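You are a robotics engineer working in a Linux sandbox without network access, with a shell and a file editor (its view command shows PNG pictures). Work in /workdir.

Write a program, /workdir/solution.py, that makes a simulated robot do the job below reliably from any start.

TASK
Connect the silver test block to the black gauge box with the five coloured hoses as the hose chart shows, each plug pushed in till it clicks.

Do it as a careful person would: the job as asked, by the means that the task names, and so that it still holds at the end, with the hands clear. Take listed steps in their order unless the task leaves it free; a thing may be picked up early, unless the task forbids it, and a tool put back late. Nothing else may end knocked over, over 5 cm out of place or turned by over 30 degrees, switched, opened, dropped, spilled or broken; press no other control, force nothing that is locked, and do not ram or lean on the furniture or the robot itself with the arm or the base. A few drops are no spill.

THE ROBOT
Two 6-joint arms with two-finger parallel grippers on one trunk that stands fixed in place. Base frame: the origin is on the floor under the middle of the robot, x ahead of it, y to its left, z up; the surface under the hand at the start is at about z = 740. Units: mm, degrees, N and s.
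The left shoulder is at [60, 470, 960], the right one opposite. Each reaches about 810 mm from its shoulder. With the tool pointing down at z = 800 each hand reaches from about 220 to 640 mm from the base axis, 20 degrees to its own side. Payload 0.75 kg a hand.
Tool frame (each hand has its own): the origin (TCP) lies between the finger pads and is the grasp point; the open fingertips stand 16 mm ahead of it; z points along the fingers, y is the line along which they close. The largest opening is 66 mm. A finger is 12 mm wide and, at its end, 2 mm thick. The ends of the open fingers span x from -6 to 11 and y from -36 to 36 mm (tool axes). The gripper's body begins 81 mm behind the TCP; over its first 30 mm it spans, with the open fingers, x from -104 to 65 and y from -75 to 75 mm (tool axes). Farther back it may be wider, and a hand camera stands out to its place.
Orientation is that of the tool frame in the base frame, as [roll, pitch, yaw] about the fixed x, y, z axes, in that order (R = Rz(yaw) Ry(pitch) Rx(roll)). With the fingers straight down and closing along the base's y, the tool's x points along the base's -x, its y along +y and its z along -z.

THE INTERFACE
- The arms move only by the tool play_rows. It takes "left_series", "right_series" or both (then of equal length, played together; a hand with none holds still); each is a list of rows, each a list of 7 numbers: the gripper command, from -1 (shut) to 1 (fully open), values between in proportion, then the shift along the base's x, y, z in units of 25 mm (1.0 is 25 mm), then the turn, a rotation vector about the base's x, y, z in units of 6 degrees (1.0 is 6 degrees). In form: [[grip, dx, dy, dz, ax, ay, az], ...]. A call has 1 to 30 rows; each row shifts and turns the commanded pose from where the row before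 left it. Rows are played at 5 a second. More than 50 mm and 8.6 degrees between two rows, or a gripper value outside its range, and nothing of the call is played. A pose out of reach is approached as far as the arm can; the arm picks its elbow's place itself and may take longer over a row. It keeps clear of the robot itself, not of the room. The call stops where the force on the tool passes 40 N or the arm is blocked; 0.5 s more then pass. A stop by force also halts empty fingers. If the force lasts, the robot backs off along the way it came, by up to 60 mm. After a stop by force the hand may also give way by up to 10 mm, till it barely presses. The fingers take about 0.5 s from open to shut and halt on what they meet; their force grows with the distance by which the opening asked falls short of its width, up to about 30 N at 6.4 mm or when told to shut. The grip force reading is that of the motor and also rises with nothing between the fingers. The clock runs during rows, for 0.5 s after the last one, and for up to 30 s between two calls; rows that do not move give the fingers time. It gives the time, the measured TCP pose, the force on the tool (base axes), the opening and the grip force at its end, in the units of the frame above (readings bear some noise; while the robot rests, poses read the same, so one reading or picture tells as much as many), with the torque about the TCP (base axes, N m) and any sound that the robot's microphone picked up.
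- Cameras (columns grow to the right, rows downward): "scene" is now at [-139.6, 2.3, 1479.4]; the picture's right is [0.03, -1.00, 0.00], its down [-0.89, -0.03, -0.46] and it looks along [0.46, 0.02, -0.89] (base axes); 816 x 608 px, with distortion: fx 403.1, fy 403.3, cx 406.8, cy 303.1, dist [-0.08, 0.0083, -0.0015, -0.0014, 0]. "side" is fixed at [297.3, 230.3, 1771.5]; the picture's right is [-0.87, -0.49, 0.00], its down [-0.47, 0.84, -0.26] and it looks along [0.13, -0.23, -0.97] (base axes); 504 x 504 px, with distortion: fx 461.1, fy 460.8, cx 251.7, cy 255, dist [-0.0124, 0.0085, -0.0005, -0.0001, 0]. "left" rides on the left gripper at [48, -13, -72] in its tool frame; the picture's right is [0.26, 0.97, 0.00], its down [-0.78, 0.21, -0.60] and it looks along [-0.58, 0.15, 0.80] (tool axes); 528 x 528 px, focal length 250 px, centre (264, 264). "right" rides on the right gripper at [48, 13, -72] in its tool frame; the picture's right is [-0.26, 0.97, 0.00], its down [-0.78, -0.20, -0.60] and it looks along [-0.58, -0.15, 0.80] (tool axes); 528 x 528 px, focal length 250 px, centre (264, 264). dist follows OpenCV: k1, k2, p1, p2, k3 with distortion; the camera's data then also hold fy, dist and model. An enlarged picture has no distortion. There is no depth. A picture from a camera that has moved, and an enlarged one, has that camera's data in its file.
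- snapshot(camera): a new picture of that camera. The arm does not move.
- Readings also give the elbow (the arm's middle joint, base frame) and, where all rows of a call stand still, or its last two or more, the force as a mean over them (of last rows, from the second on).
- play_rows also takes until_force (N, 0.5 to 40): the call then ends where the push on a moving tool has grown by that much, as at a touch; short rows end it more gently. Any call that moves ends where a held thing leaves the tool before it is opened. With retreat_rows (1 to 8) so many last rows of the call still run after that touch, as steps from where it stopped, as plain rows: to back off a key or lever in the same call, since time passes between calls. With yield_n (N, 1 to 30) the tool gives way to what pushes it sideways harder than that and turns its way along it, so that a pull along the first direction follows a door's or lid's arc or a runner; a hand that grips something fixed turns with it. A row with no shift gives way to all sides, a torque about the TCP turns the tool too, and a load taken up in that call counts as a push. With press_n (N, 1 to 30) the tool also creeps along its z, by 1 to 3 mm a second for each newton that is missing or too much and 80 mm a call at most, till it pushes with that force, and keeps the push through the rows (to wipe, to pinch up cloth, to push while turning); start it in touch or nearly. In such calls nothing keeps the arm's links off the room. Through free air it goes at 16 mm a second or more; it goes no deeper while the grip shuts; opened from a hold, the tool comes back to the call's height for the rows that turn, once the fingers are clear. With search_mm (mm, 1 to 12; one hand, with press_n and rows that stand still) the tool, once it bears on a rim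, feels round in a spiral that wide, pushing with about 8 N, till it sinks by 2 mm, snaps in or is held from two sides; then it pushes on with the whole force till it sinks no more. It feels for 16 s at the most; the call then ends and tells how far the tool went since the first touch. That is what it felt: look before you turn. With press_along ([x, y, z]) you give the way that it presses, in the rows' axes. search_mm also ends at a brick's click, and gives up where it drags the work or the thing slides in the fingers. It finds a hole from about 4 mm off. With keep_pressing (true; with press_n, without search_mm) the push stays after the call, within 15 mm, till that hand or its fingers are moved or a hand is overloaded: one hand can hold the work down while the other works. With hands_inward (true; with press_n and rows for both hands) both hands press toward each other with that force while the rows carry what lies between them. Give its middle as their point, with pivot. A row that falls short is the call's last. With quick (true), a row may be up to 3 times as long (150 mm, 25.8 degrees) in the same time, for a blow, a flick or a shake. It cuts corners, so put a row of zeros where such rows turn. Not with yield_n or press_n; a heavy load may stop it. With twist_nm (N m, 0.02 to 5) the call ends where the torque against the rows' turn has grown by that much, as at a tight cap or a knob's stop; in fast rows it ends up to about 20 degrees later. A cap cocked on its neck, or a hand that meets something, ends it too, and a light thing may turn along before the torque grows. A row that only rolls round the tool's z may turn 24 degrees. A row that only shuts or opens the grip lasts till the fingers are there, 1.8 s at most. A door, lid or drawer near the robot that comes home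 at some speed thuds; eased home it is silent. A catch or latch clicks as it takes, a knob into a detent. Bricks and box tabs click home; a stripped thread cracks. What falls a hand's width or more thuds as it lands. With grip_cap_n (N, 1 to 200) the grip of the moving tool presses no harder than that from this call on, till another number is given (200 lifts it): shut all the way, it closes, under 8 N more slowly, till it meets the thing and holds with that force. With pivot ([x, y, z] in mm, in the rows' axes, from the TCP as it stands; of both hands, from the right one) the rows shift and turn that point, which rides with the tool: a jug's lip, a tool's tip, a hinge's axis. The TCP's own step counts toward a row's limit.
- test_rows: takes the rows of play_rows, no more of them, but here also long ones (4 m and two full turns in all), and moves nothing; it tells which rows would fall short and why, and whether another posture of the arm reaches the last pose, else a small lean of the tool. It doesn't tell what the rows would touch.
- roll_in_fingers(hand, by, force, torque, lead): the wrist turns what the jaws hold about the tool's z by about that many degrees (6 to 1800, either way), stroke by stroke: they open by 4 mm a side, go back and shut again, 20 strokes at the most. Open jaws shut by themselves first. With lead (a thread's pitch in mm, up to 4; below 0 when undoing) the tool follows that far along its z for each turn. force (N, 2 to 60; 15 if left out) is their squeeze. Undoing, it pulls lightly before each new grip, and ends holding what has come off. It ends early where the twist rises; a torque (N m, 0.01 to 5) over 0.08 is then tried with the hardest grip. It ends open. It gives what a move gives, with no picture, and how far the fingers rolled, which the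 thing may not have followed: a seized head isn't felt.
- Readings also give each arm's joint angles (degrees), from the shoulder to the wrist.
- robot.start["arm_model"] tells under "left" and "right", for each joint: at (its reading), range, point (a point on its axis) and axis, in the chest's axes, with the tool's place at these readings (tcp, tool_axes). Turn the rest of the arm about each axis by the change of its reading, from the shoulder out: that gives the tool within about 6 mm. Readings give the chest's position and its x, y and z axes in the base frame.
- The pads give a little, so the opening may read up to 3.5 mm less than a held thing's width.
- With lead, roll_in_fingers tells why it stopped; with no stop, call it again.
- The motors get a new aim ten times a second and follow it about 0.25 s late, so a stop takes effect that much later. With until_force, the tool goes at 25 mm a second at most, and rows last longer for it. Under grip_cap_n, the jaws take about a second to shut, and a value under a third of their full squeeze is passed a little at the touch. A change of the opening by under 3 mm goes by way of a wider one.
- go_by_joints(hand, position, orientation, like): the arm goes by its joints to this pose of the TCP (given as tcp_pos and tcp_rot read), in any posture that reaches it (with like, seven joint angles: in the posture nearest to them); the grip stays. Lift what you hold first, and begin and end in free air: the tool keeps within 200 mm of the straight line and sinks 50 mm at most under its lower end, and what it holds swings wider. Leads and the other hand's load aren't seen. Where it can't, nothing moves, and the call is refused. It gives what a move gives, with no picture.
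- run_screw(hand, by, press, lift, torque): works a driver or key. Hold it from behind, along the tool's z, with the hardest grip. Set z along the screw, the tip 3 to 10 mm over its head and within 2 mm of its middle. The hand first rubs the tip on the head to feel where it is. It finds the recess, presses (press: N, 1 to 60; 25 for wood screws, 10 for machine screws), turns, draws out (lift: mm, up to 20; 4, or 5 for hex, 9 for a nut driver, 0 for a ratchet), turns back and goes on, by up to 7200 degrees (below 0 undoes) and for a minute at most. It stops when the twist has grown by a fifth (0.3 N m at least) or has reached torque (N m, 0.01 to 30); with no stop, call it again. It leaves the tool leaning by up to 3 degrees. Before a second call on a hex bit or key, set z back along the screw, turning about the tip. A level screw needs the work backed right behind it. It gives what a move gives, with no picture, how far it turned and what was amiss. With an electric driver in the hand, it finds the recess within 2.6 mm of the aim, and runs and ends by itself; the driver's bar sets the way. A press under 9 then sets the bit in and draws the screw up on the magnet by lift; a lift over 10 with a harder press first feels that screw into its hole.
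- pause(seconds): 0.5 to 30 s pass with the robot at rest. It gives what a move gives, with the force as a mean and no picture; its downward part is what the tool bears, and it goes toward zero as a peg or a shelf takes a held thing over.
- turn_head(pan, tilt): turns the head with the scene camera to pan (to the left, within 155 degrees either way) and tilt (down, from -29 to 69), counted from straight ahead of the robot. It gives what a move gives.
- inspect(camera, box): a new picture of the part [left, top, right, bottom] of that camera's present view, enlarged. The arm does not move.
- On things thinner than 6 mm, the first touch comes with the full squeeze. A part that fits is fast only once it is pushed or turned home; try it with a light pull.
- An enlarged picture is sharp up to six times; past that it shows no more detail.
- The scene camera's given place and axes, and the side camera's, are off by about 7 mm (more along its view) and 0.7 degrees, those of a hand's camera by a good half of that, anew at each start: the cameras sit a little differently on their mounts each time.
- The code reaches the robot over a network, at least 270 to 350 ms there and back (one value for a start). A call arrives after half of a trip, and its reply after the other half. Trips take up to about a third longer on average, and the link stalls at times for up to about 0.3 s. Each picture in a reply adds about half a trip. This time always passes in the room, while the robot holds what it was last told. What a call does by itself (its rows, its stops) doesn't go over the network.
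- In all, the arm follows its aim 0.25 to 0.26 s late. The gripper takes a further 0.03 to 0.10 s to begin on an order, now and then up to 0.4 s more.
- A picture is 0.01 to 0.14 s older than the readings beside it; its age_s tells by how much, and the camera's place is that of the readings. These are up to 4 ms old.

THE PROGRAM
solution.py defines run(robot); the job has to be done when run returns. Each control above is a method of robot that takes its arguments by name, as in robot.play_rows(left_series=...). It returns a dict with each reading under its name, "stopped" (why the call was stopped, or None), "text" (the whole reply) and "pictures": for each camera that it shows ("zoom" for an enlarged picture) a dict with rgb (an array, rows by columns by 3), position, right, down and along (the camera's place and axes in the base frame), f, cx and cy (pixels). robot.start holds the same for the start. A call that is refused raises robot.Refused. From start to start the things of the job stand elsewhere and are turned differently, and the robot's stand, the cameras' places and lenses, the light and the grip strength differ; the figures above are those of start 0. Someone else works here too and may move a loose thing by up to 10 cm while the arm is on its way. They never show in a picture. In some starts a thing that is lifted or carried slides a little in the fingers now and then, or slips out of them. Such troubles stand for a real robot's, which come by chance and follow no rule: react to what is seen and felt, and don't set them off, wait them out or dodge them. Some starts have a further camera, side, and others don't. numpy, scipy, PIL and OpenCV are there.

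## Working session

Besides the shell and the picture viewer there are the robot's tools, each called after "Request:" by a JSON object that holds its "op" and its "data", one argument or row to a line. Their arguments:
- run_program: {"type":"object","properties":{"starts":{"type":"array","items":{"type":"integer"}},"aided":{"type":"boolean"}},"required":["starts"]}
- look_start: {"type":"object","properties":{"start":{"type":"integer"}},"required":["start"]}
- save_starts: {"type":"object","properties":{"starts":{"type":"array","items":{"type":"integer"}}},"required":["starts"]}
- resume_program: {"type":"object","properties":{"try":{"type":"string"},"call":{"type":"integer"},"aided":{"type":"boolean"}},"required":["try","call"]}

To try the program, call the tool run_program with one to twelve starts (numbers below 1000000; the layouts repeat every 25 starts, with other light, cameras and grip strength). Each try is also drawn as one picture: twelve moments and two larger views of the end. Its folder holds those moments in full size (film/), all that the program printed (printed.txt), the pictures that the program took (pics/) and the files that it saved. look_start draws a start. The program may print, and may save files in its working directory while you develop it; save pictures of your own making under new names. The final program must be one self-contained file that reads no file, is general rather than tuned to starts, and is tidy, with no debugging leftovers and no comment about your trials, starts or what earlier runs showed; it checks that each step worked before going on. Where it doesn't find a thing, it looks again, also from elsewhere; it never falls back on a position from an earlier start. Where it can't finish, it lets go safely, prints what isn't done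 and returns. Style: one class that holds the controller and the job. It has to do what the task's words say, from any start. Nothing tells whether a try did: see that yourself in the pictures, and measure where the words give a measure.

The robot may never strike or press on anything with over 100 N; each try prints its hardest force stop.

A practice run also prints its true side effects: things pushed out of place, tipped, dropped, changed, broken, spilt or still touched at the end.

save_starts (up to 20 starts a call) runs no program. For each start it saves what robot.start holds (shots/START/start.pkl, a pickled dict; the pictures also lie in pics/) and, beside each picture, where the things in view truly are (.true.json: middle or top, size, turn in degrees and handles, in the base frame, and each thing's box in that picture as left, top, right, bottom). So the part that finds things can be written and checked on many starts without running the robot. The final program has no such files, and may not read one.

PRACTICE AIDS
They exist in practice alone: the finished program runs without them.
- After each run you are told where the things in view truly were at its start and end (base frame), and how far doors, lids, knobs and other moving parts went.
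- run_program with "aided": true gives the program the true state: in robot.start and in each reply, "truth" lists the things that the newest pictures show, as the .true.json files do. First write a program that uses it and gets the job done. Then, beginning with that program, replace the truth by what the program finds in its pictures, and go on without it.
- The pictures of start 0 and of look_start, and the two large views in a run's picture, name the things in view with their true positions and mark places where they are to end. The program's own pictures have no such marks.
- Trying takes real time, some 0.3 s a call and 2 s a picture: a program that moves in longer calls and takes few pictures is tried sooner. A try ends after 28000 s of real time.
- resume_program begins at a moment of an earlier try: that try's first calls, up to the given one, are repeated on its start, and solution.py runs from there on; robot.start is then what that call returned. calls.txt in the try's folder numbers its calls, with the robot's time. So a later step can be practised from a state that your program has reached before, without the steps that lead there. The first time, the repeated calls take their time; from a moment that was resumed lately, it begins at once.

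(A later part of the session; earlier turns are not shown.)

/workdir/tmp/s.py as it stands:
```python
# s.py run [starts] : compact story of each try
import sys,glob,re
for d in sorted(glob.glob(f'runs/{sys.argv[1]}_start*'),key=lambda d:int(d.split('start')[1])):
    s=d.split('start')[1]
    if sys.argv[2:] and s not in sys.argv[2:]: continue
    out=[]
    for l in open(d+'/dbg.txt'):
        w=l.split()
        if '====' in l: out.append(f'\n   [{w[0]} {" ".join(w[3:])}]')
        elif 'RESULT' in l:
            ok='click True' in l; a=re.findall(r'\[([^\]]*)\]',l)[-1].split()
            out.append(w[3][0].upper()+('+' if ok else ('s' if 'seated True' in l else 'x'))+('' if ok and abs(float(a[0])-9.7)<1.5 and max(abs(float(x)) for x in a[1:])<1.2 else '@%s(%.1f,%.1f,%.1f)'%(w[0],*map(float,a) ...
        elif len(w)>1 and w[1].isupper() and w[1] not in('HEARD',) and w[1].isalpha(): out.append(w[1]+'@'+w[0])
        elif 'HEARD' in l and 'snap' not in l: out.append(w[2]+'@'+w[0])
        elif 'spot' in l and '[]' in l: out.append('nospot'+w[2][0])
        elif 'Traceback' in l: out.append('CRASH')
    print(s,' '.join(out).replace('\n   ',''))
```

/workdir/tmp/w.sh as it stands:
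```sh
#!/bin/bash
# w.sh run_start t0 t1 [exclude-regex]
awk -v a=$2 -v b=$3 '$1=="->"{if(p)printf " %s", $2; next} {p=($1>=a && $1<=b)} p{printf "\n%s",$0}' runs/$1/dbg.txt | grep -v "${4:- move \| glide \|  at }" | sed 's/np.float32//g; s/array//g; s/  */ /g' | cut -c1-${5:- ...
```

Request:
{"op": "run_program", "data": {
  "starts": [132,143,144,147,125,126,128,130,131,137,138,140],
  "aided": true
}}

```text
start 132: the program ran to its end; ended at 766 s after 483 calls; force stops 0; side effects: none; picture: runs/048_start132/film.png
truly, at the start (base frame, mm): blue test hose middle [467.0, 29.0, 745.0]; blue test plug middle [418.0, 297.0, 747.0], turned 4.0 degrees; blue test plug middle [493.0, -238.0, 748.0], turned 172.0 degrees; green test hose middle [313.0, -75.0, 743.0]; green test plug middle [313.0, 198.0, 749.0], turned -179.0 degrees; green test plug middle [313.0, -349.0, 749.0], turned -1.0 degrees; red test hose middle [391.0, -6.0, 743.0]; red test plug middle [377.0, 268.0, 749.0], turned 7.0 degrees; red test plug middle [404.0, -280.0, 749.0], turned 4.0 degrees; yellow test hose middle [490.0, -46.0, 746.0]; yellow test plug middle [478.0, 225.0, 748.0], turned 179.0 degrees; yellow test plug middle [506.0, -318.0, 747.0], turned -3.0 degrees; white test hose middle [310.0, -31.0, 745.0]; white test plug middle [266.0, 237.0, 747.0], turned 0.0 degrees; white test plug middle [362.0, -298.0, 748.0], turned -178.0 degrees; silver test block middle [608.0, 184.0, 773.0], turned -81.0 degrees
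truly, at the end (base frame, mm): blue test hose middle [420.0, 111.0, 757.0]; blue test plug middle [540.0, 274.0, 776.0], turned -79.0 degrees; blue test plug middle [555.0, -19.0, 776.0], turned -89.0 degrees; green test hose middle [437.0, 42.0, 763.0]; green test plug middle [548.0, 226.0, 776.0], turned -77.0 degrees; green test plug middle [558.0, -129.0, 776.0], turned -93.0 degrees; red test hose middle [423.0, 56.0, 756.0]; red test plug middle [555.0, 176.0, 776.0], turned -72.0 degrees; red test plug middle [557.0, -73.0, 776.0], turned -91.0 degrees; yellow test hose middle [452.0, -60.0, 753.0]; yellow test plug middle [565.0, 126.0, 776.0], turned 99.0 degrees; yellow test plug middle [560.0, -239.0, 776.0], turned 92.0 degrees; white test hose middle [433.0, -59.0, 759.0]; white test plug middle [572.0, 77.0, 776.0], turned -82.0 degrees; white test plug middle [559.0, -184.0, 776.0], turned -88.0 degrees; blue check valve middle [360.0, -491.0, 755.0], turned 130.0 degrees
All five hoses are connected.

start 143: the program ran to its end; ended at 644 s after 426 calls; force stops 0; side effects: none; picture: runs/048_start143/film.png
truly, at the start (base frame, mm): blue test hose middle [420.0, -67.0, 743.0]; blue test plug middle [425.0, 207.0, 749.0], turned 0.0 degrees; blue test plug middle [415.0, -341.0, 749.0], turned 1.0 degrees; green test hose middle [282.0, -202.0, 744.0]; green test plug middle [280.0, 72.0, 747.0], turned -179.0 degrees; green test plug middle [292.0, -472.0, 748.0], turned 15.0 degrees; red test hose middle [376.0, -136.0, 743.0]; red test plug middle [392.0, 138.0, 749.0], turned 2.0 degrees; red test plug middle [361.0, -410.0, 749.0], turned -3.0 degrees; yellow test hose middle [485.0, -81.0, 743.0]; yellow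 test plug middle [497.0, 193.0, 749.0], turned -2.0 degrees; yellow test plug middle [473.0, -355.0, 749.0], turned 3.0 degrees; white test hose middle [315.0, -144.0, 746.0]; white test plug middle [343.0, 127.0, 747.0], turned -1.0 degrees; white test plug middle [264.0, -412.0, 751.0], turned 169.0 degrees; black gauge box middle [589.0, -225.0, 776.0], turned -100.0 degrees
truly, at the end (base frame, mm): blue test hose middle [446.0, 55.0, 757.0]; blue test plug middle [594.0, 185.0, 776.0], turned -90.0 degrees; blue test plug middle [553.0, -106.0, 776.0], turned -103.0 degrees; green test hose middle [448.0, -24.0, 762.0]; green test plug middle [592.0, 135.0, 776.0], turned 86.0 degrees; green test plug middle [532.0, -214.0, 776.0], turned 79.0 degrees; red test hose middle [433.0, -17.0, 755.0]; red test plug middle [589.0, 85.0, 776.0], turned -92.0 degrees; red test plug middle [542.0, -160.0, 776.0], turned 103.0 degrees; yellow test hose middle [438.0, -127.0, 756.0]; yellow test plug middle [586.0, 35.0, 775.0], turned -91.0 degrees; yellow test plug middle [512.0, -322.0, 776.0], turned 86.0 degrees; white test hose middle [422.0, -120.0, 758.0]; white test plug middle [583.0, -15.0, 776.0], turned -92.0 degrees; white test plug middle [523.0, -268.0, 776.0], turned -101.0 degrees; blue check valve middle [360.0, -477.0, 755.0], turned 90.0 degrees
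All five hoses are connected.

start 144: the program ran to its end; ended at 1721 s after 1888 calls; force stops 4, the hardest at 40 N; side effects: th box was pushed out of place; picture: runs/048_start144/film.png
truly, at the start (base frame, mm): blue test hose middle [374.0, 78.0, 743.0]; blue test plug middle [378.0, 352.0, 749.0], turned 0.0 degrees; blue test plug middle [370.0, -196.0, 749.0], turned 1.0 degrees; green test hose middle [215.0, 97.0, 743.0]; green test plug middle [214.0, 371.0, 749.0], turned 171.0 degrees; green test plug middle [216.0, -177.0, 749.0], turned 1.0 degrees; red test hose middle [327.0, 54.0, 743.0]; red test plug middle [321.0, 328.0, 749.0], turned 6.0 degrees; red test plug middle [334.0, -220.0, 749.0], turned 2.0 degrees; yellow test hose middle [491.0, -64.0, 743.0]; yellow test plug middle [440.0, 205.0, 749.0], turned -170.0 degrees; yellow test plug middle [543.0, -333.0, 749.0], turned 11.0 degrees; white test hose middle [280.0, 23.0, 743.0]; white test plug middle [275.0, 297.0, 749.0], turned 172.0 degrees; white test plug middle [286.0, -251.0, 749.0], turned 2.0 degrees; silver test block middle [526.0, 225.0, 773.0], turned -95.0 degrees
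truly, at the end (base frame, mm): blue test hose middle [299.0, 231.0, 756.0]; blue test plug middle [483.0, 329.0, 776.0], turned 81.0 degrees; blue test plug middle [359.0, 58.0, 777.0], turned -119.0 degrees; green test hose middle [287.0, 166.0, 759.0]; green test plug middle [479.0, 279.0, 776.0], turned 82.0 degrees; green test plug middle [306.0, -38.0, 778.0], turned 45.0 degrees; red test hose middle [278.0, 148.0, 753.0]; red test plug middle [474.0, 230.0, 776.0], turned 70.0 degrees; red test plug middle [333.0, 10.0, 777.0], turned 61.0 degrees; yellow test hose middle [257.0, 54.0, 747.0]; yellow test plug middle [224.0, 322.0, 747.0], turned 19.0 degrees; yellow test plug middle [260.0, -207.0, 750.0], turned 153.0 degrees; white test hose middle [260.0, 36.0, 761.0]; white test plug middle [465.0, 130.0, 776.0], turned 63.0 degrees; blue check valve middle [310.0, -441.0, 755.0], turned 130.0 degrees; red check valve middle [370.0, -441.0, 755.0], turned -170.0 degrees
Not connected: yellow hose at the test block, yellow hose at the gauge box, white hose at the gauge box

start 147: the program ran to its end; ended at 649 s after 452 calls; force stops 0; side effects: none; picture: runs/048_start147/film.png
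truly, at the start (base frame, mm): blue test hose middle [367.0, 42.0, 747.0]; blue test plug middle [374.0, 313.0, 747.0], turned 172.0 degrees; blue test plug middle [404.0, -227.0, 748.0], turned 9.0 degrees; green test hose middle [237.0, -115.0, 743.0]; green test plug middle [244.0, 159.0, 749.0], turned 169.0 degrees; green test plug middle [230.0, -389.0, 749.0], turned -1.0 degrees; red test hose middle [389.0, 13.0, 746.0]; red test plug middle [329.0, 277.0, 747.0], turned 3.0 degrees; red test plug middle [457.0, -250.0, 748.0], turned -173.0 degrees; yellow test hose middle [380.0, -16.0, 745.0]; yellow test plug middle [385.0, 258.0, 747.0], turned 0.0 degrees; yellow test plug middle [383.0, -290.0, 748.0], turned -176.0 degrees; white test hose middle [262.0, -5.0, 743.0]; white test plug middle [274.0, 268.0, 749.0], turned 168.0 degrees; white test plug middle [250.0, -279.0, 749.0], turned -2.0 degrees; black gauge box middle [559.0, -139.0, 776.0], turned -90.0 degrees
truly, at the end (base frame, mm): blue test hose middle [401.0, 137.0, 756.0]; blue test plug middle [536.0, 284.0, 776.0], turned 78.0 degrees; blue test plug middle [503.0, -29.0, 776.0], turned 89.0 degrees; green test hose middle [410.0, 58.0, 766.0]; green test plug middle [527.0, 234.0, 776.0], turned 71.0 degrees; green test plug middle [501.0, -139.0, 776.0], turned -38.0 degrees; red test hose middle [382.0, 64.0, 755.0]; red test plug middle [515.0, 186.0, 776.0], turned -101.0 degrees; red test plug middle [502.0, -84.0, 776.0], turned -93.0 degrees; yellow test hose middle [403.0, -51.0, 758.0]; yellow test plug middle [505.0, 137.0, 776.0], turned -102.0 degrees; yellow test plug middle [501.0, -248.0, 776.0], turned -94.0 degrees; white test hose middle [372.0, -43.0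, 756.0]; white test plug middle [493.0, 88.0, 776.0], turned 65.0 degrees; white test plug middle [502.0, -194.0, 776.0], turned 123.0 degrees; blue check valve middle [310.0, -491.0, 755.0], turned 130.0 degrees
All five hoses are connected.

start 125: the program ran to its end; ended at 578 s after 391 calls; force stops 0; side effects: none; picture: runs/048_start125/film.png
truly, at the start (base frame, mm): blue test hose middle [419.0, 43.0, 743.0]; blue test plug middle [413.0, 317.0, 749.0], turned 9.0 degrees; blue test plug middle [413.0, -231.0, 749.0], turned 169.0 degrees; green test hose middle [271.0, -36.0, 743.0]; green test plug middle [274.0, 238.0, 749.0], turned 170.0 degrees; green test plug middle [268.0, -310.0, 749.0], turned 0.0 degrees; red test hose middle [396.0, -43.0, 743.0]; red test plug middle [402.0, 232.0, 749.0], turned 162.0 degrees; red test plug middle [397.0, -317.0, 749.0], turned 173.0 degrees; yellow test hose middle [449.0, -39.0, 743.0]; yellow test plug middle [458.0, 235.0, 749.0], turned -1.0 degrees; yellow test plug middle [441.0, -313.0, 749.0], turned 1.0 degrees; white test hose middle [328.0, 29.0, 743.0]; white test plug middle [327.0, 304.0, 749.0], turned 171.0 degrees; white test plug middle [329.0, -244.0, 749.0], turned 1.0 degrees; black gauge box middle [551.0, -132.0, 776.0], turned -82.0 degrees
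truly, at the end (base frame, mm): blue test hose middle [368.0, 111.0, 756.0]; blue test plug middle [506.0, 274.0, 776.0], turned 96.0 degrees; blue test plug middle [478.0, -31.0, 776.0], turned 99.0 degrees; green test hose middle [392.0, 34.0, 765.0]; green test plug middle [512.0, 225.0, 776.0], turned -152.0 degrees; green test plug middle [493.0, -140.0, 775.0], turned 176.0 degrees; red test hose middle [373.0, 40.0, 754.0]; red test plug middle [517.0, 175.0, 776.0], turned 12.0 degrees; red test plug middle [486.0, -86.0, 776.0], turned 146.0 degrees; yellow test hose middle [412.0, -68.0, 755.0]; yellow test plug middle [523.0, 126.0, 776.0], turned -84.0 degrees; yellow test plug middle [510.0, -249.0, 776.0], turned 99.0 degrees; white test hose middle [386.0, -61.0, 758.0]; white test plug middle [529.0, 76.0, 776.0], turned -83.0 degrees; white test plug middle [502.0, -195.0, 776.0], turned -149.0 degrees; blue check valve middle [360.0, -491.0, 755.0], turned 130.0 degrees
All five hoses are connected.

start 126: the program ran to its end; ended at 585 s after 398 calls; force stops 0; side effects: none; picture: runs/048_start126/film.png
truly, at the start (base frame, mm): blue test hose middle [451.0, -59.0, 744.0]; blue test plug middle [507.0, 206.0, 748.0], turned -179.0 degrees; blue test plug middle [425.0, -326.0, 747.0], turned 10.0 degrees; green test hose middle [304.0, -88.0, 743.0]; green test plug middle [289.0, 185.0, 749.0], turned 174.0 degrees; green test plug middle [319.0, -362.0, 749.0], turned 4.0 degrees; red test hose middle [385.0, -81.0, 743.0]; red test plug middle [379.0, 193.0, 749.0], turned 5.0 degrees; red test plug middle [391.0, -355.0, 749.0], turned 2.0 degrees; yellow test hose middle [463.0, -45.0, 743.0]; yellow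 test plug middle [462.0, 229.0, 749.0], turned -179.0 degrees; yellow test plug middle [462.0, -319.0, 749.0], turned 1.0 degrees; white test hose middle [360.0, -14.0, 743.0]; white test plug middle [366.0, 260.0, 749.0], turned 153.0 degrees; white test plug middle [353.0, -288.0, 749.0], turned 0.0 degrees; silver test block middle [612.0, 133.0, 773.0], turned -78.0 degrees
truly, at the end (base frame, mm): blue test hose middle [433.0, 64.0, 757.0]; blue test plug middle [539.0, 220.0, 776.0], turned 101.0 degrees; blue test plug middle [582.0, -83.0, 776.0], turned 78.0 degrees; green test hose middle [432.0, -5.0, 761.0]; green test plug middle [549.0, 171.0, 776.0], turned 112.0 degrees; green test plug middle [550.0, -188.0, 776.0], turned 37.0 degrees; red test hose middle [429.0, 1.0, 754.0]; red test plug middle [560.0, 122.0, 776.0], turned -72.0 degrees; red test plug middle [566.0, -136.0, 776.0], turned -115.0 degrees; yellow test hose middle [429.0, -100.0, 758.0]; yellow test plug middle [571.0, 73.0, 776.0], turned -78.0 degrees; yellow test plug middle [516.0, -293.0, 776.0], turned -109.0 degrees; white test hose middle [426.0, -89.0, 759.0]; white test plug middle [582.0, 25.0, 776.0], turned -79.0 degrees; white test plug middle [533.0, -241.0, 776.0], turned -108.0 degrees; red check valve middle [360.0, -484.0, 755.0], turned 170.0 degrees
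All five hoses are connected.

start 128: the program ran to its end; ended at 589 s after 427 calls; force stops 1, the hardest at 40 N; side effects: th box tipped; picture: runs/048_start128/film.png
truly, at the start (base frame, mm): blue test hose middle [380.0, 94.0, 743.0]; blue test plug middle [381.0, 368.0, 749.0], turned 1.0 degrees; blue test plug middle [380.0, -180.0, 749.0], turned 2.0 degrees; green test hose middle [241.0, -16.0, 743.0]; green test plug middle [245.0, 258.0, 749.0], turned 170.0 degrees; green test plug middle [237.0, -290.0, 749.0], turned 0.0 degrees; red test hose middle [350.0, 21.0, 743.0]; red test plug middle [344.0, 295.0, 749.0], turned 5.0 degrees; red test plug middle [355.0, -252.0, 749.0], turned 2.0 degrees; yellow test hose middle [413.0, 56.0, 743.0]; yellow test plug middle [413.0, 330.0, 749.0], turned 1.0 degrees; yellow test plug middle [413.0, -219.0, 749.0], turned 3.0 degrees; white test hose middle [301.0, 71.0, 743.0]; white test plug middle [312.0, 345.0, 749.0], turned 168.0 degrees; white test plug middle [289.0, -203.0, 749.0], turned -2.0 degrees; black gauge box middle [510.0, -90.0, 776.0], turned -98.0 degrees
truly, at the end (base frame, mm): blue test hose middle [278.0, 111.0, 752.0]; blue test plug middle [386.0, 280.0, 776.0], turned -68.0 degrees; blue test plug middle [413.0, -67.0, 751.0], turned -32.0 degrees; green test hose middle [339.0, 40.0, 806.0]; green test plug middle [402.0, 232.0, 776.0], turned 99.0 degrees; green test plug middle [443.0, -112.0, 842.0], turned -54.0 degrees; red test hose middle [370.0, -5.0, 790.0]; red test plug middle [417.0, 184.0, 776.0], turned -70.0 degrees; red test plug middle [488.0, -80.0, 844.0], turned -57.0 degrees; yellow test hose middle [219.0,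 128.0, 687.0]; yellow test plug middle [436.0, 139.0, 776.0], turned -49.0 degrees; yellow test plug middle [148.0, 145.0, 488.0], turned -117.0 degrees; white test hose middle [322.0, -43.0, 814.0]; white test plug middle [453.0, 91.0, 776.0], turned 141.0 degrees; white test plug middle [398.0, -144.0, 843.0], turned -52.0 degrees; blue check valve middle [310.0, -441.0, 755.0], turned 130.0 degrees
The test block or the gauge box is not to be found.
Not connected: blue hose at the gauge box

start 130: the program ran to its end; ended at 578 s after 389 calls; force stops 0; side effects: none; picture: runs/048_start130/film.png
truly, at the start (base frame, mm): blue test hose middle [421.0, 80.0, 743.0]; blue test plug middle [421.0, 354.0, 749.0], turned 1.0 degrees; blue test plug middle [421.0, -195.0, 749.0], turned 2.0 degrees; green test hose middle [289.0, 41.0, 743.0]; green test plug middle [287.0, 315.0, 749.0], turned 171.0 degrees; green test plug middle [290.0, -233.0, 749.0], turned 1.0 degrees; red test hose middle [385.0, 62.0, 743.0]; red test plug middle [387.0, 336.0, 749.0], turned 4.0 degrees; red test plug middle [382.0, -212.0, 749.0], turned 0.0 degrees; yellow test hose middle [463.0, 56.0, 743.0]; yellow test plug middle [463.0, 330.0, 749.0], turned 1.0 degrees; yellow test plug middle [463.0, -219.0, 749.0], turned 3.0 degrees; white test hose middle [331.0, 68.0, 743.0]; white test plug middle [319.0, 342.0, 749.0], turned 173.0 degrees; white test plug middle [344.0, -205.0, 749.0], turned 4.0 degrees; blue check valve middle [360.0, -327.0, 755.0], turned 90.0 degrees
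truly, at the end (base frame, mm): blue test hose middle [380.0, 143.0, 755.0]; blue test plug middle [490.0, 315.0, 776.0], turned 49.0 degrees; blue test plug middle [520.0, 25.0, 776.0], turned -80.0 degrees; green test hose middle [412.0, 67.0, 762.0]; green test plug middle [509.0, 268.0, 776.0], turned 62.0 degrees; green test plug middle [542.0, -83.0, 776.0], turned -84.0 degrees; red test hose middle [399.0, 72.0, 755.0]; red test plug middle [527.0, 222.0, 776.0], turned 59.0 degrees; red test plug middle [532.0, -29.0, 776.0], turned -79.0 degrees; yellow test hose middle [447.0, -30.0, 755.0]; yellow test plug middle [546.0, 175.0, 776.0], turned 97.0 degrees; yellow test plug middle [565.0, -190.0, 776.0], turned -140.0 degrees; white test hose middle [429.0, -21.0, 758.0]; white test plug middle [564.0, 129.0, 776.0], turned -62.0 degrees; white test plug middle [553.0, -137.0, 776.0], turned 159.0 degrees; blue check valve middle [360.0, -441.0, 755.0], turned 130.0 degrees
All five hoses are connected.

start 131: the program ran to its end; ended at 642 s after 438 calls; force stops 0; side effects: none; picture: runs/048_start131/film.png
truly, at the start (base frame, mm): blue test hose middle [363.0, 112.0, 743.0]; blue test plug middle [364.0, 386.0, 749.0], turned 1.0 degrees; blue test plug middle [363.0, -162.0, 749.0], turned 2.0 degrees; green test hose middle [231.0, 119.0, 743.0]; green test plug middle [232.0, 393.0, 749.0], turned 170.0 degrees; green test plug middle [230.0, -155.0, 749.0], turned 1.0 degrees; red test hose middle [329.0, 105.0, 743.0]; red test plug middle [329.0, 380.0, 749.0], turned 2.0 degrees; red test plug middle [329.0, -169.0, 749.0], turned 1.0 degrees; yellow test hose middle [486.0, 49.0, 743.0]; yellow test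 plug middle [506.0, 323.0, 749.0], turned -3.0 degrees; yellow test plug middle [466.0, -224.0, 749.0], turned 2.0 degrees; white test hose middle [284.0, 117.0, 743.0]; white test plug middle [290.0, 391.0, 749.0], turned 169.0 degrees; white test plug middle [278.0, -157.0, 749.0], turned 0.0 degrees; black gauge box middle [553.0, -34.0, 776.0], turned -95.0 degrees
truly, at the end (base frame, mm): blue test hose middle [392.0, 241.0, 757.0]; blue test plug middle [531.0, 385.0, 776.0], turned 88.0 degrees; blue test plug middle [505.0, 80.0, 776.0], turned -95.0 degrees; green test hose middle [401.0, 158.0, 763.0]; green test plug middle [531.0, 335.0, 776.0], turned 97.0 degrees; green test plug middle [496.0, -30.0, 776.0], turned -93.0 degrees; red test hose middle [384.0, 167.0, 754.0]; red test plug middle [530.0, 285.0, 776.0], turned 79.0 degrees; red test plug middle [500.0, 25.0, 776.0], turned -95.0 degrees; yellow test hose middle [402.0, 55.0, 755.0]; yellow test plug middle [529.0, 235.0, 776.0], turned -75.0 degrees; yellow test plug middle [488.0, -139.0, 776.0], turned 134.0 degrees; white test hose middle [380.0, 64.0, 756.0]; white test plug middle [527.0, 185.0, 776.0], turned -111.0 degrees; white test plug middle [492.0, -85.0, 776.0], turned 101.0 degrees; blue check valve middle [310.0, -391.0, 755.0], turned 130.0 degrees
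All five hoses are connected.

start 137: the program ran to its end; ended at 954 s after 626 calls; force stops 0; side effects: none; picture: runs/048_start137/film.png
truly, at the start (base frame, mm): blue test hose middle [363.0, 116.0, 743.0]; blue test plug middle [365.0, 390.0, 749.0], turned 0.0 degrees; blue test plug middle [361.0, -158.0, 749.0], turned 1.0 degrees; green test hose middle [242.0, 124.0, 743.0]; green test plug middle [244.0, 398.0, 749.0], turned 150.0 degrees; green test plug middle [239.0, -150.0, 749.0], turned 0.0 degrees; red test hose middle [259.0, 20.0, 743.0]; red test plug middle [264.0, 294.0, 749.0], turned 3.0 degrees; red test plug middle [254.0, -254.0, 749.0], turned 0.0 degrees; yellow test hose middle [402.0, 92.0, 743.0]; yellow test plug middle [406.0, 366.0, 749.0], turned 0.0 degrees; yellow test plug middle [398.0, -182.0, 749.0], turned 5.0 degrees; white test hose middle [295.0, 121.0, 743.0]; white test plug middle [310.0, 395.0, 749.0], turned 147.0 degrees; white test plug middle [280.0, -152.0, 749.0], turned -2.0 degrees; black gauge box middle [525.0, -42.0, 776.0], turned -107.0 degrees
truly, at the end (base frame, mm): blue test hose middle [367.0, 235.0, 757.0]; blue test plug middle [487.0, 380.0, 776.0], turned 94.0 degrees; blue test plug middle [503.0, 80.0, 776.0], turned -108.0 degrees; green test hose middle [365.0, 163.0, 762.0]; green test plug middle [495.0, 331.0, 776.0], turned 98.0 degrees; green test plug middle [471.0, -25.0, 776.0], turned -107.0 degrees; red test hose middle [361.0, 168.0, 755.0]; red test plug middle [502.0, 281.0, 776.0], turned 97.0 degrees; red test plug middle [487.0, 27.0, 776.0], turned -119.0 degrees; yellow test hose middle [362.0, 66.0, 754.0]; yellow test plug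 middle [510.0, 232.0, 776.0], turned 33.0 degrees; yellow test plug middle [439.0, -130.0, 776.0], turned 128.0 degrees; white test hose middle [355.0, 75.0, 757.0]; white test plug middle [517.0, 182.0, 776.0], turned 66.0 degrees; white test plug middle [454.0, -78.0, 776.0], turned 170.0 degrees; blue check valve middle [310.0, -391.0, 755.0], turned 130.0 degrees
All five hoses are connected.

start 138: the program ran to its end; ended at 574 s after 413 calls; force stops 0; side effects: none; picture: runs/048_start138/film.png
truly, at the start (base frame, mm): blue test hose middle [368.0, 28.0, 743.0]; blue test plug middle [369.0, 302.0, 749.0], turned 0.0 degrees; blue test plug middle [367.0, -246.0, 749.0], turned 2.0 degrees; green test hose middle [243.0, 19.0, 743.0]; green test plug middle [241.0, 293.0, 749.0], turned 171.0 degrees; green test plug middle [245.0, -255.0, 749.0], turned 1.0 degrees; red test hose middle [314.0, -33.0, 743.0]; red test plug middle [305.0, 240.0, 749.0], turned 6.0 degrees; red test plug middle [324.0, -307.0, 749.0], turned 3.0 degrees; yellow test hose middle [425.0, 18.0, 743.0]; yellow test plug middle [432.0, 292.0, 749.0], turned -1.0 degrees; yellow test plug middle [417.0, -256.0, 749.0], turned 4.0 degrees; white test hose middle [293.0, 48.0, 743.0]; white test plug middle [281.0, 322.0, 749.0], turned 155.0 degrees; white test plug middle [304.0, -226.0, 749.0], turned 3.0 degrees; silver test block middle [523.0, 179.0, 773.0], turned -80.0 degrees
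truly, at the end (base frame, mm): blue test hose middle [346.0, 108.0, 759.0]; blue test plug middle [455.0, 269.0, 776.0], turned 100.0 degrees; blue test plug middle [492.0, -39.0, 776.0], turned 78.0 degrees; green test hose middle [350.0, 38.0, 761.0]; green test plug middle [463.0, 220.0, 775.0], turned -49.0 degrees; green test plug middle [468.0, -146.0, 776.0], turned -91.0 degrees; red test hose middle [342.0, 42.0, 754.0]; red test plug middle [471.0, 170.0, 776.0], turned 55.0 degrees; red test plug middle [479.0, -92.0, 776.0], turned 147.0 degrees; yellow test hose middle [350.0, -56.0, 758.0]; yellow test plug middle [480.0, 121.0, 776.0], turned 84.0 degrees; yellow test plug middle [444.0, -253.0, 776.0], turned 137.0 degrees; white test hose middle [341.0, -54.0, 755.0]; white test plug middle [489.0, 72.0, 776.0], turned -79.0 degrees; white test plug middle [456.0, -200.0, 776.0], turned -104.0 degrees; blue check valve middle [310.0, -491.0, 755.0], turned 130.0 degrees
All five hoses are connected.

start 140: the program ran to its end; ended at 668 s after 501 calls; force stops 0; side effects: none; picture: runs/048_start140/film.png
truly, at the start (base frame, mm): blue test hose middle [374.0, -4.0, 743.0]; blue test plug middle [380.0, 270.0, 749.0], turned 0.0 degrees; blue test plug middle [368.0, -278.0, 749.0], turned 1.0 degrees; green test hose middle [231.0, -68.0, 743.0]; green test plug middle [227.0, 206.0, 749.0], turned 171.0 degrees; green test plug middle [234.0, -342.0, 749.0], turned 2.0 degrees; red test hose middle [338.0, -49.0, 743.0]; red test plug middle [343.0, 225.0, 749.0], turned 4.0 degrees; red test plug middle [333.0, -323.0, 749.0], turned 0.0 degrees; yellow test hose middle [408.0, -83.0, 743.0]; yellow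 test plug middle [412.0, 191.0, 749.0], turned 0.0 degrees; yellow test plug middle [405.0, -357.0, 749.0], turned 5.0 degrees; white test hose middle [282.0, -107.0, 743.0]; white test plug middle [293.0, 167.0, 749.0], turned 168.0 degrees; white test plug middle [270.0, -381.0, 749.0], turned -2.0 degrees; silver test block middle [482.0, 120.0, 773.0], turned -87.0 degrees
truly, at the end (base frame, mm): blue test hose middle [319.0, 64.0, 759.0]; blue test plug middle [425.0, 218.0, 776.0], turned 75.0 degrees; blue test plug middle [470.0, -72.0, 776.0], turned 119.0 degrees; green test hose middle [327.0, -8.0, 763.0]; green test plug middle [428.0, 168.0, 776.0], turned 95.0 degrees; green test plug middle [459.0, -181.0, 776.0], turned 85.0 degrees; red test hose middle [313.0, -8.0, 755.0]; red test plug middle [430.0, 118.0, 776.0], turned 21.0 degrees; red test plug middle [465.0, -126.0, 776.0], turned 108.0 degrees; yellow test hose middle [328.0, -108.0, 758.0]; yellow test plug middle [433.0, 68.0, 776.0], turned 61.0 degrees; yellow test plug middle [449.0, -290.0, 776.0], turned 91.0 degrees; white test hose middle [313.0, -125.0, 754.0]; white test plug middle [435.0, 18.0, 776.0], turned -70.0 degrees; white test plug middle [454.0, -236.0, 776.0], turned 165.0 degrees; red check valve middle [310.0, -484.0, 755.0], turned 170.0 degrees
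All five hoses are connected.
```

```bash
cd /workdir; python3 tmp/s.py 048 128 144 137 140| sed 's/([^)]*)//g' | cut -c1-1500
```

```text
128 [21.3 yellow] L+ R+ [129.2 red] R+@198.3 L+@230.2 [238.2 white] L+ R+ [340.5 green] R+@407.6 L+ [446.0 blue] CROWDED@455.6 pop,@490.6 L+@528.5 NOSOCKET@540.3 NOSOCKET@550.3 NOSOCKET@560.2 LAY@562.9 SHORT@570.7 STOPPED@574.7
137 [22.9 yellow] L+ R+@129.9 [137.9 red] CROWDED@150.2 Rx@219.1 Rx@246.7 Rx@273.6 L+ LAY@309.8 PEEK@332.5 [337.9 red] R+@396.1 PEEK@413.0 [418.6 blue] L+ R+@521.0 PEEK@537.4 [542.7 white] L+ R+@640.5 PEEK@655.5 [660.7 green] Rx@726.4 Rx@753.6 Rx@781.0 L+ LAY@816.2 [831.3 green] Rx@886.9 Rx@914.4 R+@944.8
140 [20.3 red] L+@87.3 R+@120.7 [128.4 white] L+@198.4 R+ [237.9 blue] L+@300.8 R+@332.1 [339.7 yellow] MISSED@373.3 [377.1 yellow] L+@441.2 Rx@467.6 R+@497.4 [505.3 green] SHORT@535.6 MISSED@549.4 PEEK@559.7 [564.6 green] SHORT@584.5 L+@628.6 R+
144 PEEK@27.0 [32.8 yellow] MISSED@59.4 PEEK@72.7 [78.5 yellow] STOPPED@131.0 PEEK@166.8 [172.6 yellow] STOPPED@223.1 PEEK@257.4 [263.3 yellow] STOPPED@308.0 PEEK@337.9 [343.0 red] R+@404.5 L+ PEEK@452.2 [457.2 white] L+ R+@550.2 PEEK@565.5 [570.9 blue] R+ L+ PEEK@680.4 [685.6 green] MISSED@746.0 PEEK@757.0 [762.1 green] R+@833.0 L+ [874.1 yellow] MISSED@912.9 [917.2 yellow] STOPPED@949.5 LAY@949.5 LAY@959.8 pop@963.3 GONE@973.6 PEEK@981.9 [987.2 red] Rx@1039.5 R+@1072.1 PEEK@1087.9 [1093.3 yellow] FETCH@1093.3 LAY@1121.8 pop@1127.2 GONE@1135.1 PEEK@1142.8 [1148.2 white] MISSED@1250.5 PEEK@1261.4 [1266.7 white] MISSED@1367.6 PEEK@1378.4 [1383.9 white] MISSED@1484.5 PEEK@1495.4 [1501.0 white] MISSED@1564.5 PEEK@1575.6 [1580.8 white] MISSED@1645.8 PEEK@1656.5 [1661.7 yellow] FETCH@1661.7 LAY@1685.2 PEEK@1706.1 [1711.4 white]
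```

```bash
cd /workdir; tmp/w.sh 048_start128 446 590 'glide\|slide\|press\|box \|grasp\|  at \|test_rows' 170 | tail -64; python3 tmp/sv.py 2 800 048_start128:340,446,574,589
```

```text
477.4 lying right [ 385.66 -174.92 749.05] [1.61 1.5 0.05] yaw -81.05 rel [ 1.99 5.43 12.24] 23.83 q 0.58 o089
480.0 move right [ 385.93 -170.17 761.45] err [-4.93 -0.93 -0.95] [-0.41 0.58 -0.14]
480.0 lying right [ 385.84 -175.08 748.91] [ 0.18 -0.17 -0.15] yaw -81.10 rel [ 2.1 4.93 12.15] 24.21 q 0.58 o090
490.6 move left [375.67 346.29 803.81] err [ 0.83 -0.79 1.59] [-0.23 -0.35 0.25]
490.6 move right [ 380.54 -156.77 805.76] err [ 3.56 -7.03 -13.96] [-0.79 0.51 -0.2 ]
490.6 held left [ 2.34 0.36 10.59] pitch 21.31 yaw -1.06 q 0.70 gap 16.00 o091
490.6 held right [-0.19 0.09 7.26] pitch 25.10 yaw 1.96 q 0.71 gap 14.60 o092
490.6 HEARD pop, thud call 365
500.9 move left [354.23 308.58 825. ] err [-0.53 1.32 -3.2 ] [0.08 1.69 0.01]
500.9 move right [393.12 38.76 825. ] err [ 0.88 0.74 -1.3 ] [-0.23 1.67 0.83]
503.3 move left [376.14 310.6 787.64] err [-0.64 0.6 -0.24] [-0.24 0.16 -0.16]
503.3 held left [ 2.27 0.36 10.62] pitch 21.22 yaw -0.43 q 0.72 gap 15.70 o093
503.3 socket left q 0.74 shown 1.00 sd [0.55 0.08 0.24] [0.54 0.87 0.88] rel [63.08 -0.77 1.15] o094
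506.1 move left [392.57 312.1 787.76] err [-0.57 -1.1 0.04] [ 0.03 -0.23 0.48]
506.1 held left [ 2.27 0.37 10.62] pitch 21.25 yaw -0.40 q 0.71 gap 15.70 o095
506.1 socket left q 0.69 shown 1.00 sd [0.37 0.06 0.18] [0.42 0.57 0.59] rel [46.83 0.43 -0.61] o096
508.4 move left [400.57 312.92 787.75] err [ 1.33 0.38 -0.65] [ 0.13 0.05 -0.16]
509.6 held left [ 2.3 0.37 10.59] pitch 21.27 yaw -0.37 q 0.71 gap 15.70 o097
509.6 socket left q 0.64 shown 0.81 sd [0.26 0.05 0.14] [0.35 0.46 0.42] rel [34.9 -0.03 0.16] o098
515.3 lined [57.3 -0.13 -0.37] q [ 33.12 21.46 123.06 -40.93 28.92 73.05]
526.1 HEARD snap call 387
528.5 RESULT blue left lean [22. 8.] stuck 6.36 seated True click True [11.35 0.04 0.89]
532.4 move left [399.09 306.3 836.63] err [ 2.61 -1.9 3.07] [-0.14 -0.71 0.23]
534.8 move right [414.89 35.56 784.15] err [-2.99 0.24 0.45] [ 0.47 0.26 -0.24]
534.8 held right [ 0.16 -0.28 6.94] pitch 29.33 yaw -0.12 q 0.82 gap 13.70 o099
534.8 socket right q 0.05 shown 0.75 sd [4.22 0.19 1.99] [3.12 3.64 3.71] rel [56.23 -8.25 -5.25] o100
537.6 move right [413.63 26.87 779.77] err [-0.03 1.93 -0.37] [0.19 0.13 0.41]
537.6 held right [ 0.15 -0.27 6.95] pitch 29.35 yaw -0.15 q 0.79 gap 13.70 o101
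537.6 socket right q 0.08 shown 0.94 sd [4.03 0.14 1.05] [1.29 3.9 3.86] rel [63.66 -1.06 -2.75] o102
540.3 move right [416.22 44.86 788.05] err [ 0.18 -0.16 -0.45] [-0.24 0.07 -0.1 ]
540.3 held right [ 0.15 -0.28 6.93] pitch 29.35 yaw -0.16 q 0.81 gap 13.70 o103
540.3 socket right q 0.22 shown 0.34 sd [8.3 0.35 3.33] [2.04 3.95 3.89] rel [ 56.98 -20.64 -7.95] o104
540.3 NOSOCKET right
543.0 move right [391.97 48.55 788.46] err [ 1.73 -1.15 -0.16] [-0.29 -0.41 -0.06]
545.1 move right [414.93 35.91 783.9 ] err [-1.83 0.49 0. ] [ 0.24 0.11 -0.12]
545.1 held right [ 0.14 -0.28 6.95] pitch 29.34 yaw -0.16 q 0.80 gap 13.70 o105
545.1 socket right q 0.04 shown 0.80 sd [3.34 0.27 0.94] [2.54 3.83 3.94] rel [ 65.45 -13.24 7.37] o106
547.6 move right [413.61 26.87 779.77] err [ 0.19 -0.27 1.03] [0.2 0.16 0.18]
547.6 held right [ 0.14 -0.29 6.95] pitch 29.33 yaw -0.18 q 0.81 gap 13.70 o107
547.6 socket right q 0.09 shown 0.86 sd [4. 0.16 1.01] [1.28 3.88 3.93] rel [63.03 0.08 -4.52] o108
550.3 move right [416.21 44.89 788.04] err [ 0.49 -0.39 -1.54] [-0.05 -0.1 -0.04]
550.3 held right [ 0.15 -0.29 6.94] pitch 29.35 yaw -0.17 q 0.80 gap 13.70 o109
550.3 socket right q 0.14 shown 0.33 sd [8.02 0.31 3.12] [2.7 3.97 3.93] rel [ 56.8 -20.84 -7.63] o110
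550.3 NOSOCKET right
553.0 move right [392.38 48.18 787.54] err [ 1.52 -0.08 0.96] [-0.26 -0.12 0.09]
555.0 move right [414.93 35.9 783.9 ] err [-1.53 -0.1 -0. ] [ 0.27 0.28 -0.17]
555.0 held right [ 0.13 -0.28 6.95] pitch 29.33 yaw -0.17 q 0.80 gap 13.70 o111
555.0 socket right q 0.03 shown 0.91 sd [3.78 0.21 1.25] [3.23 3.77 3.81] rel [59.8 -8.74 -2.67] o112
557.5 move right [413.6 26.87 779.75] err [-0.5 -0.27 2.35] [0.11 0.04 0.11]
557.5 held right [ 0.14 -0.29 6.95] pitch 29.33 yaw -0.17 q 0.81 gap 13.70 o113
557.5 socket right q 0.04 shown 0.85 sd [3.08 0.14 1.06] [1.92 3.58 3.57] rel [53. -7. -1.81] o114
560.2 move right [416.21 44.86 788.06] err [-0.51 1.64 -2.26] [-0.31 -0.14 0.01]
560.2 held right [ 0.14 -0.28 6.95] pitch 29.32 yaw -0.17 q 0.80 gap 13.70 o115
560.2 socket right q 0.23 shown 0.34 sd [7.33 0.35 2.88] [2. 3.93 3.86] rel [ 57.05 -20.69 -8.18] o116
560.2 NOSOCKET right
562.9 move right [391.15 50.08 786.58] err [ 1.65 -1.18 -0.38] [-0.06 -0.28 -0.04]
562.9 LAY right [360. -90. 748.5] -20.00
565.8 move right [346.16 -81.77 817.87] err [ 0.54 12.37 12.93] [ 1.98 -0.92 0.93]
568.0 move right [346.16 -81.77 762.5 ] err [ 7.84 3.37 13.1 ] [ 0.95 -1.7 0.85]
570.7 SHORT ["right hand out of reach, approached as far as the arm canrow 1 (row 1: the arm can't take that pose from this posture; short by 0.0 mm and 6.0 degrees)"]
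572.7 move right [330.42 -63.5 827.58] err [-1.12 -3.2 -4.08] [ 4.09 -2.66 1.66]
574.7 STOPPED stopped in row 6 (right hand): the force on the tool passed its limit at 40 N (the readings are from after the stop); the commanded pose is now the measured
578.4 move left [300 470 980] err [ 3.8 -6.4 2.4] [ 0.35 -0.92 -0.3 ]
578.4 move right [ 300 -470 980] err [-1.1 6.1 0.1] [ 0.29 0.85 -0.6 ]
```

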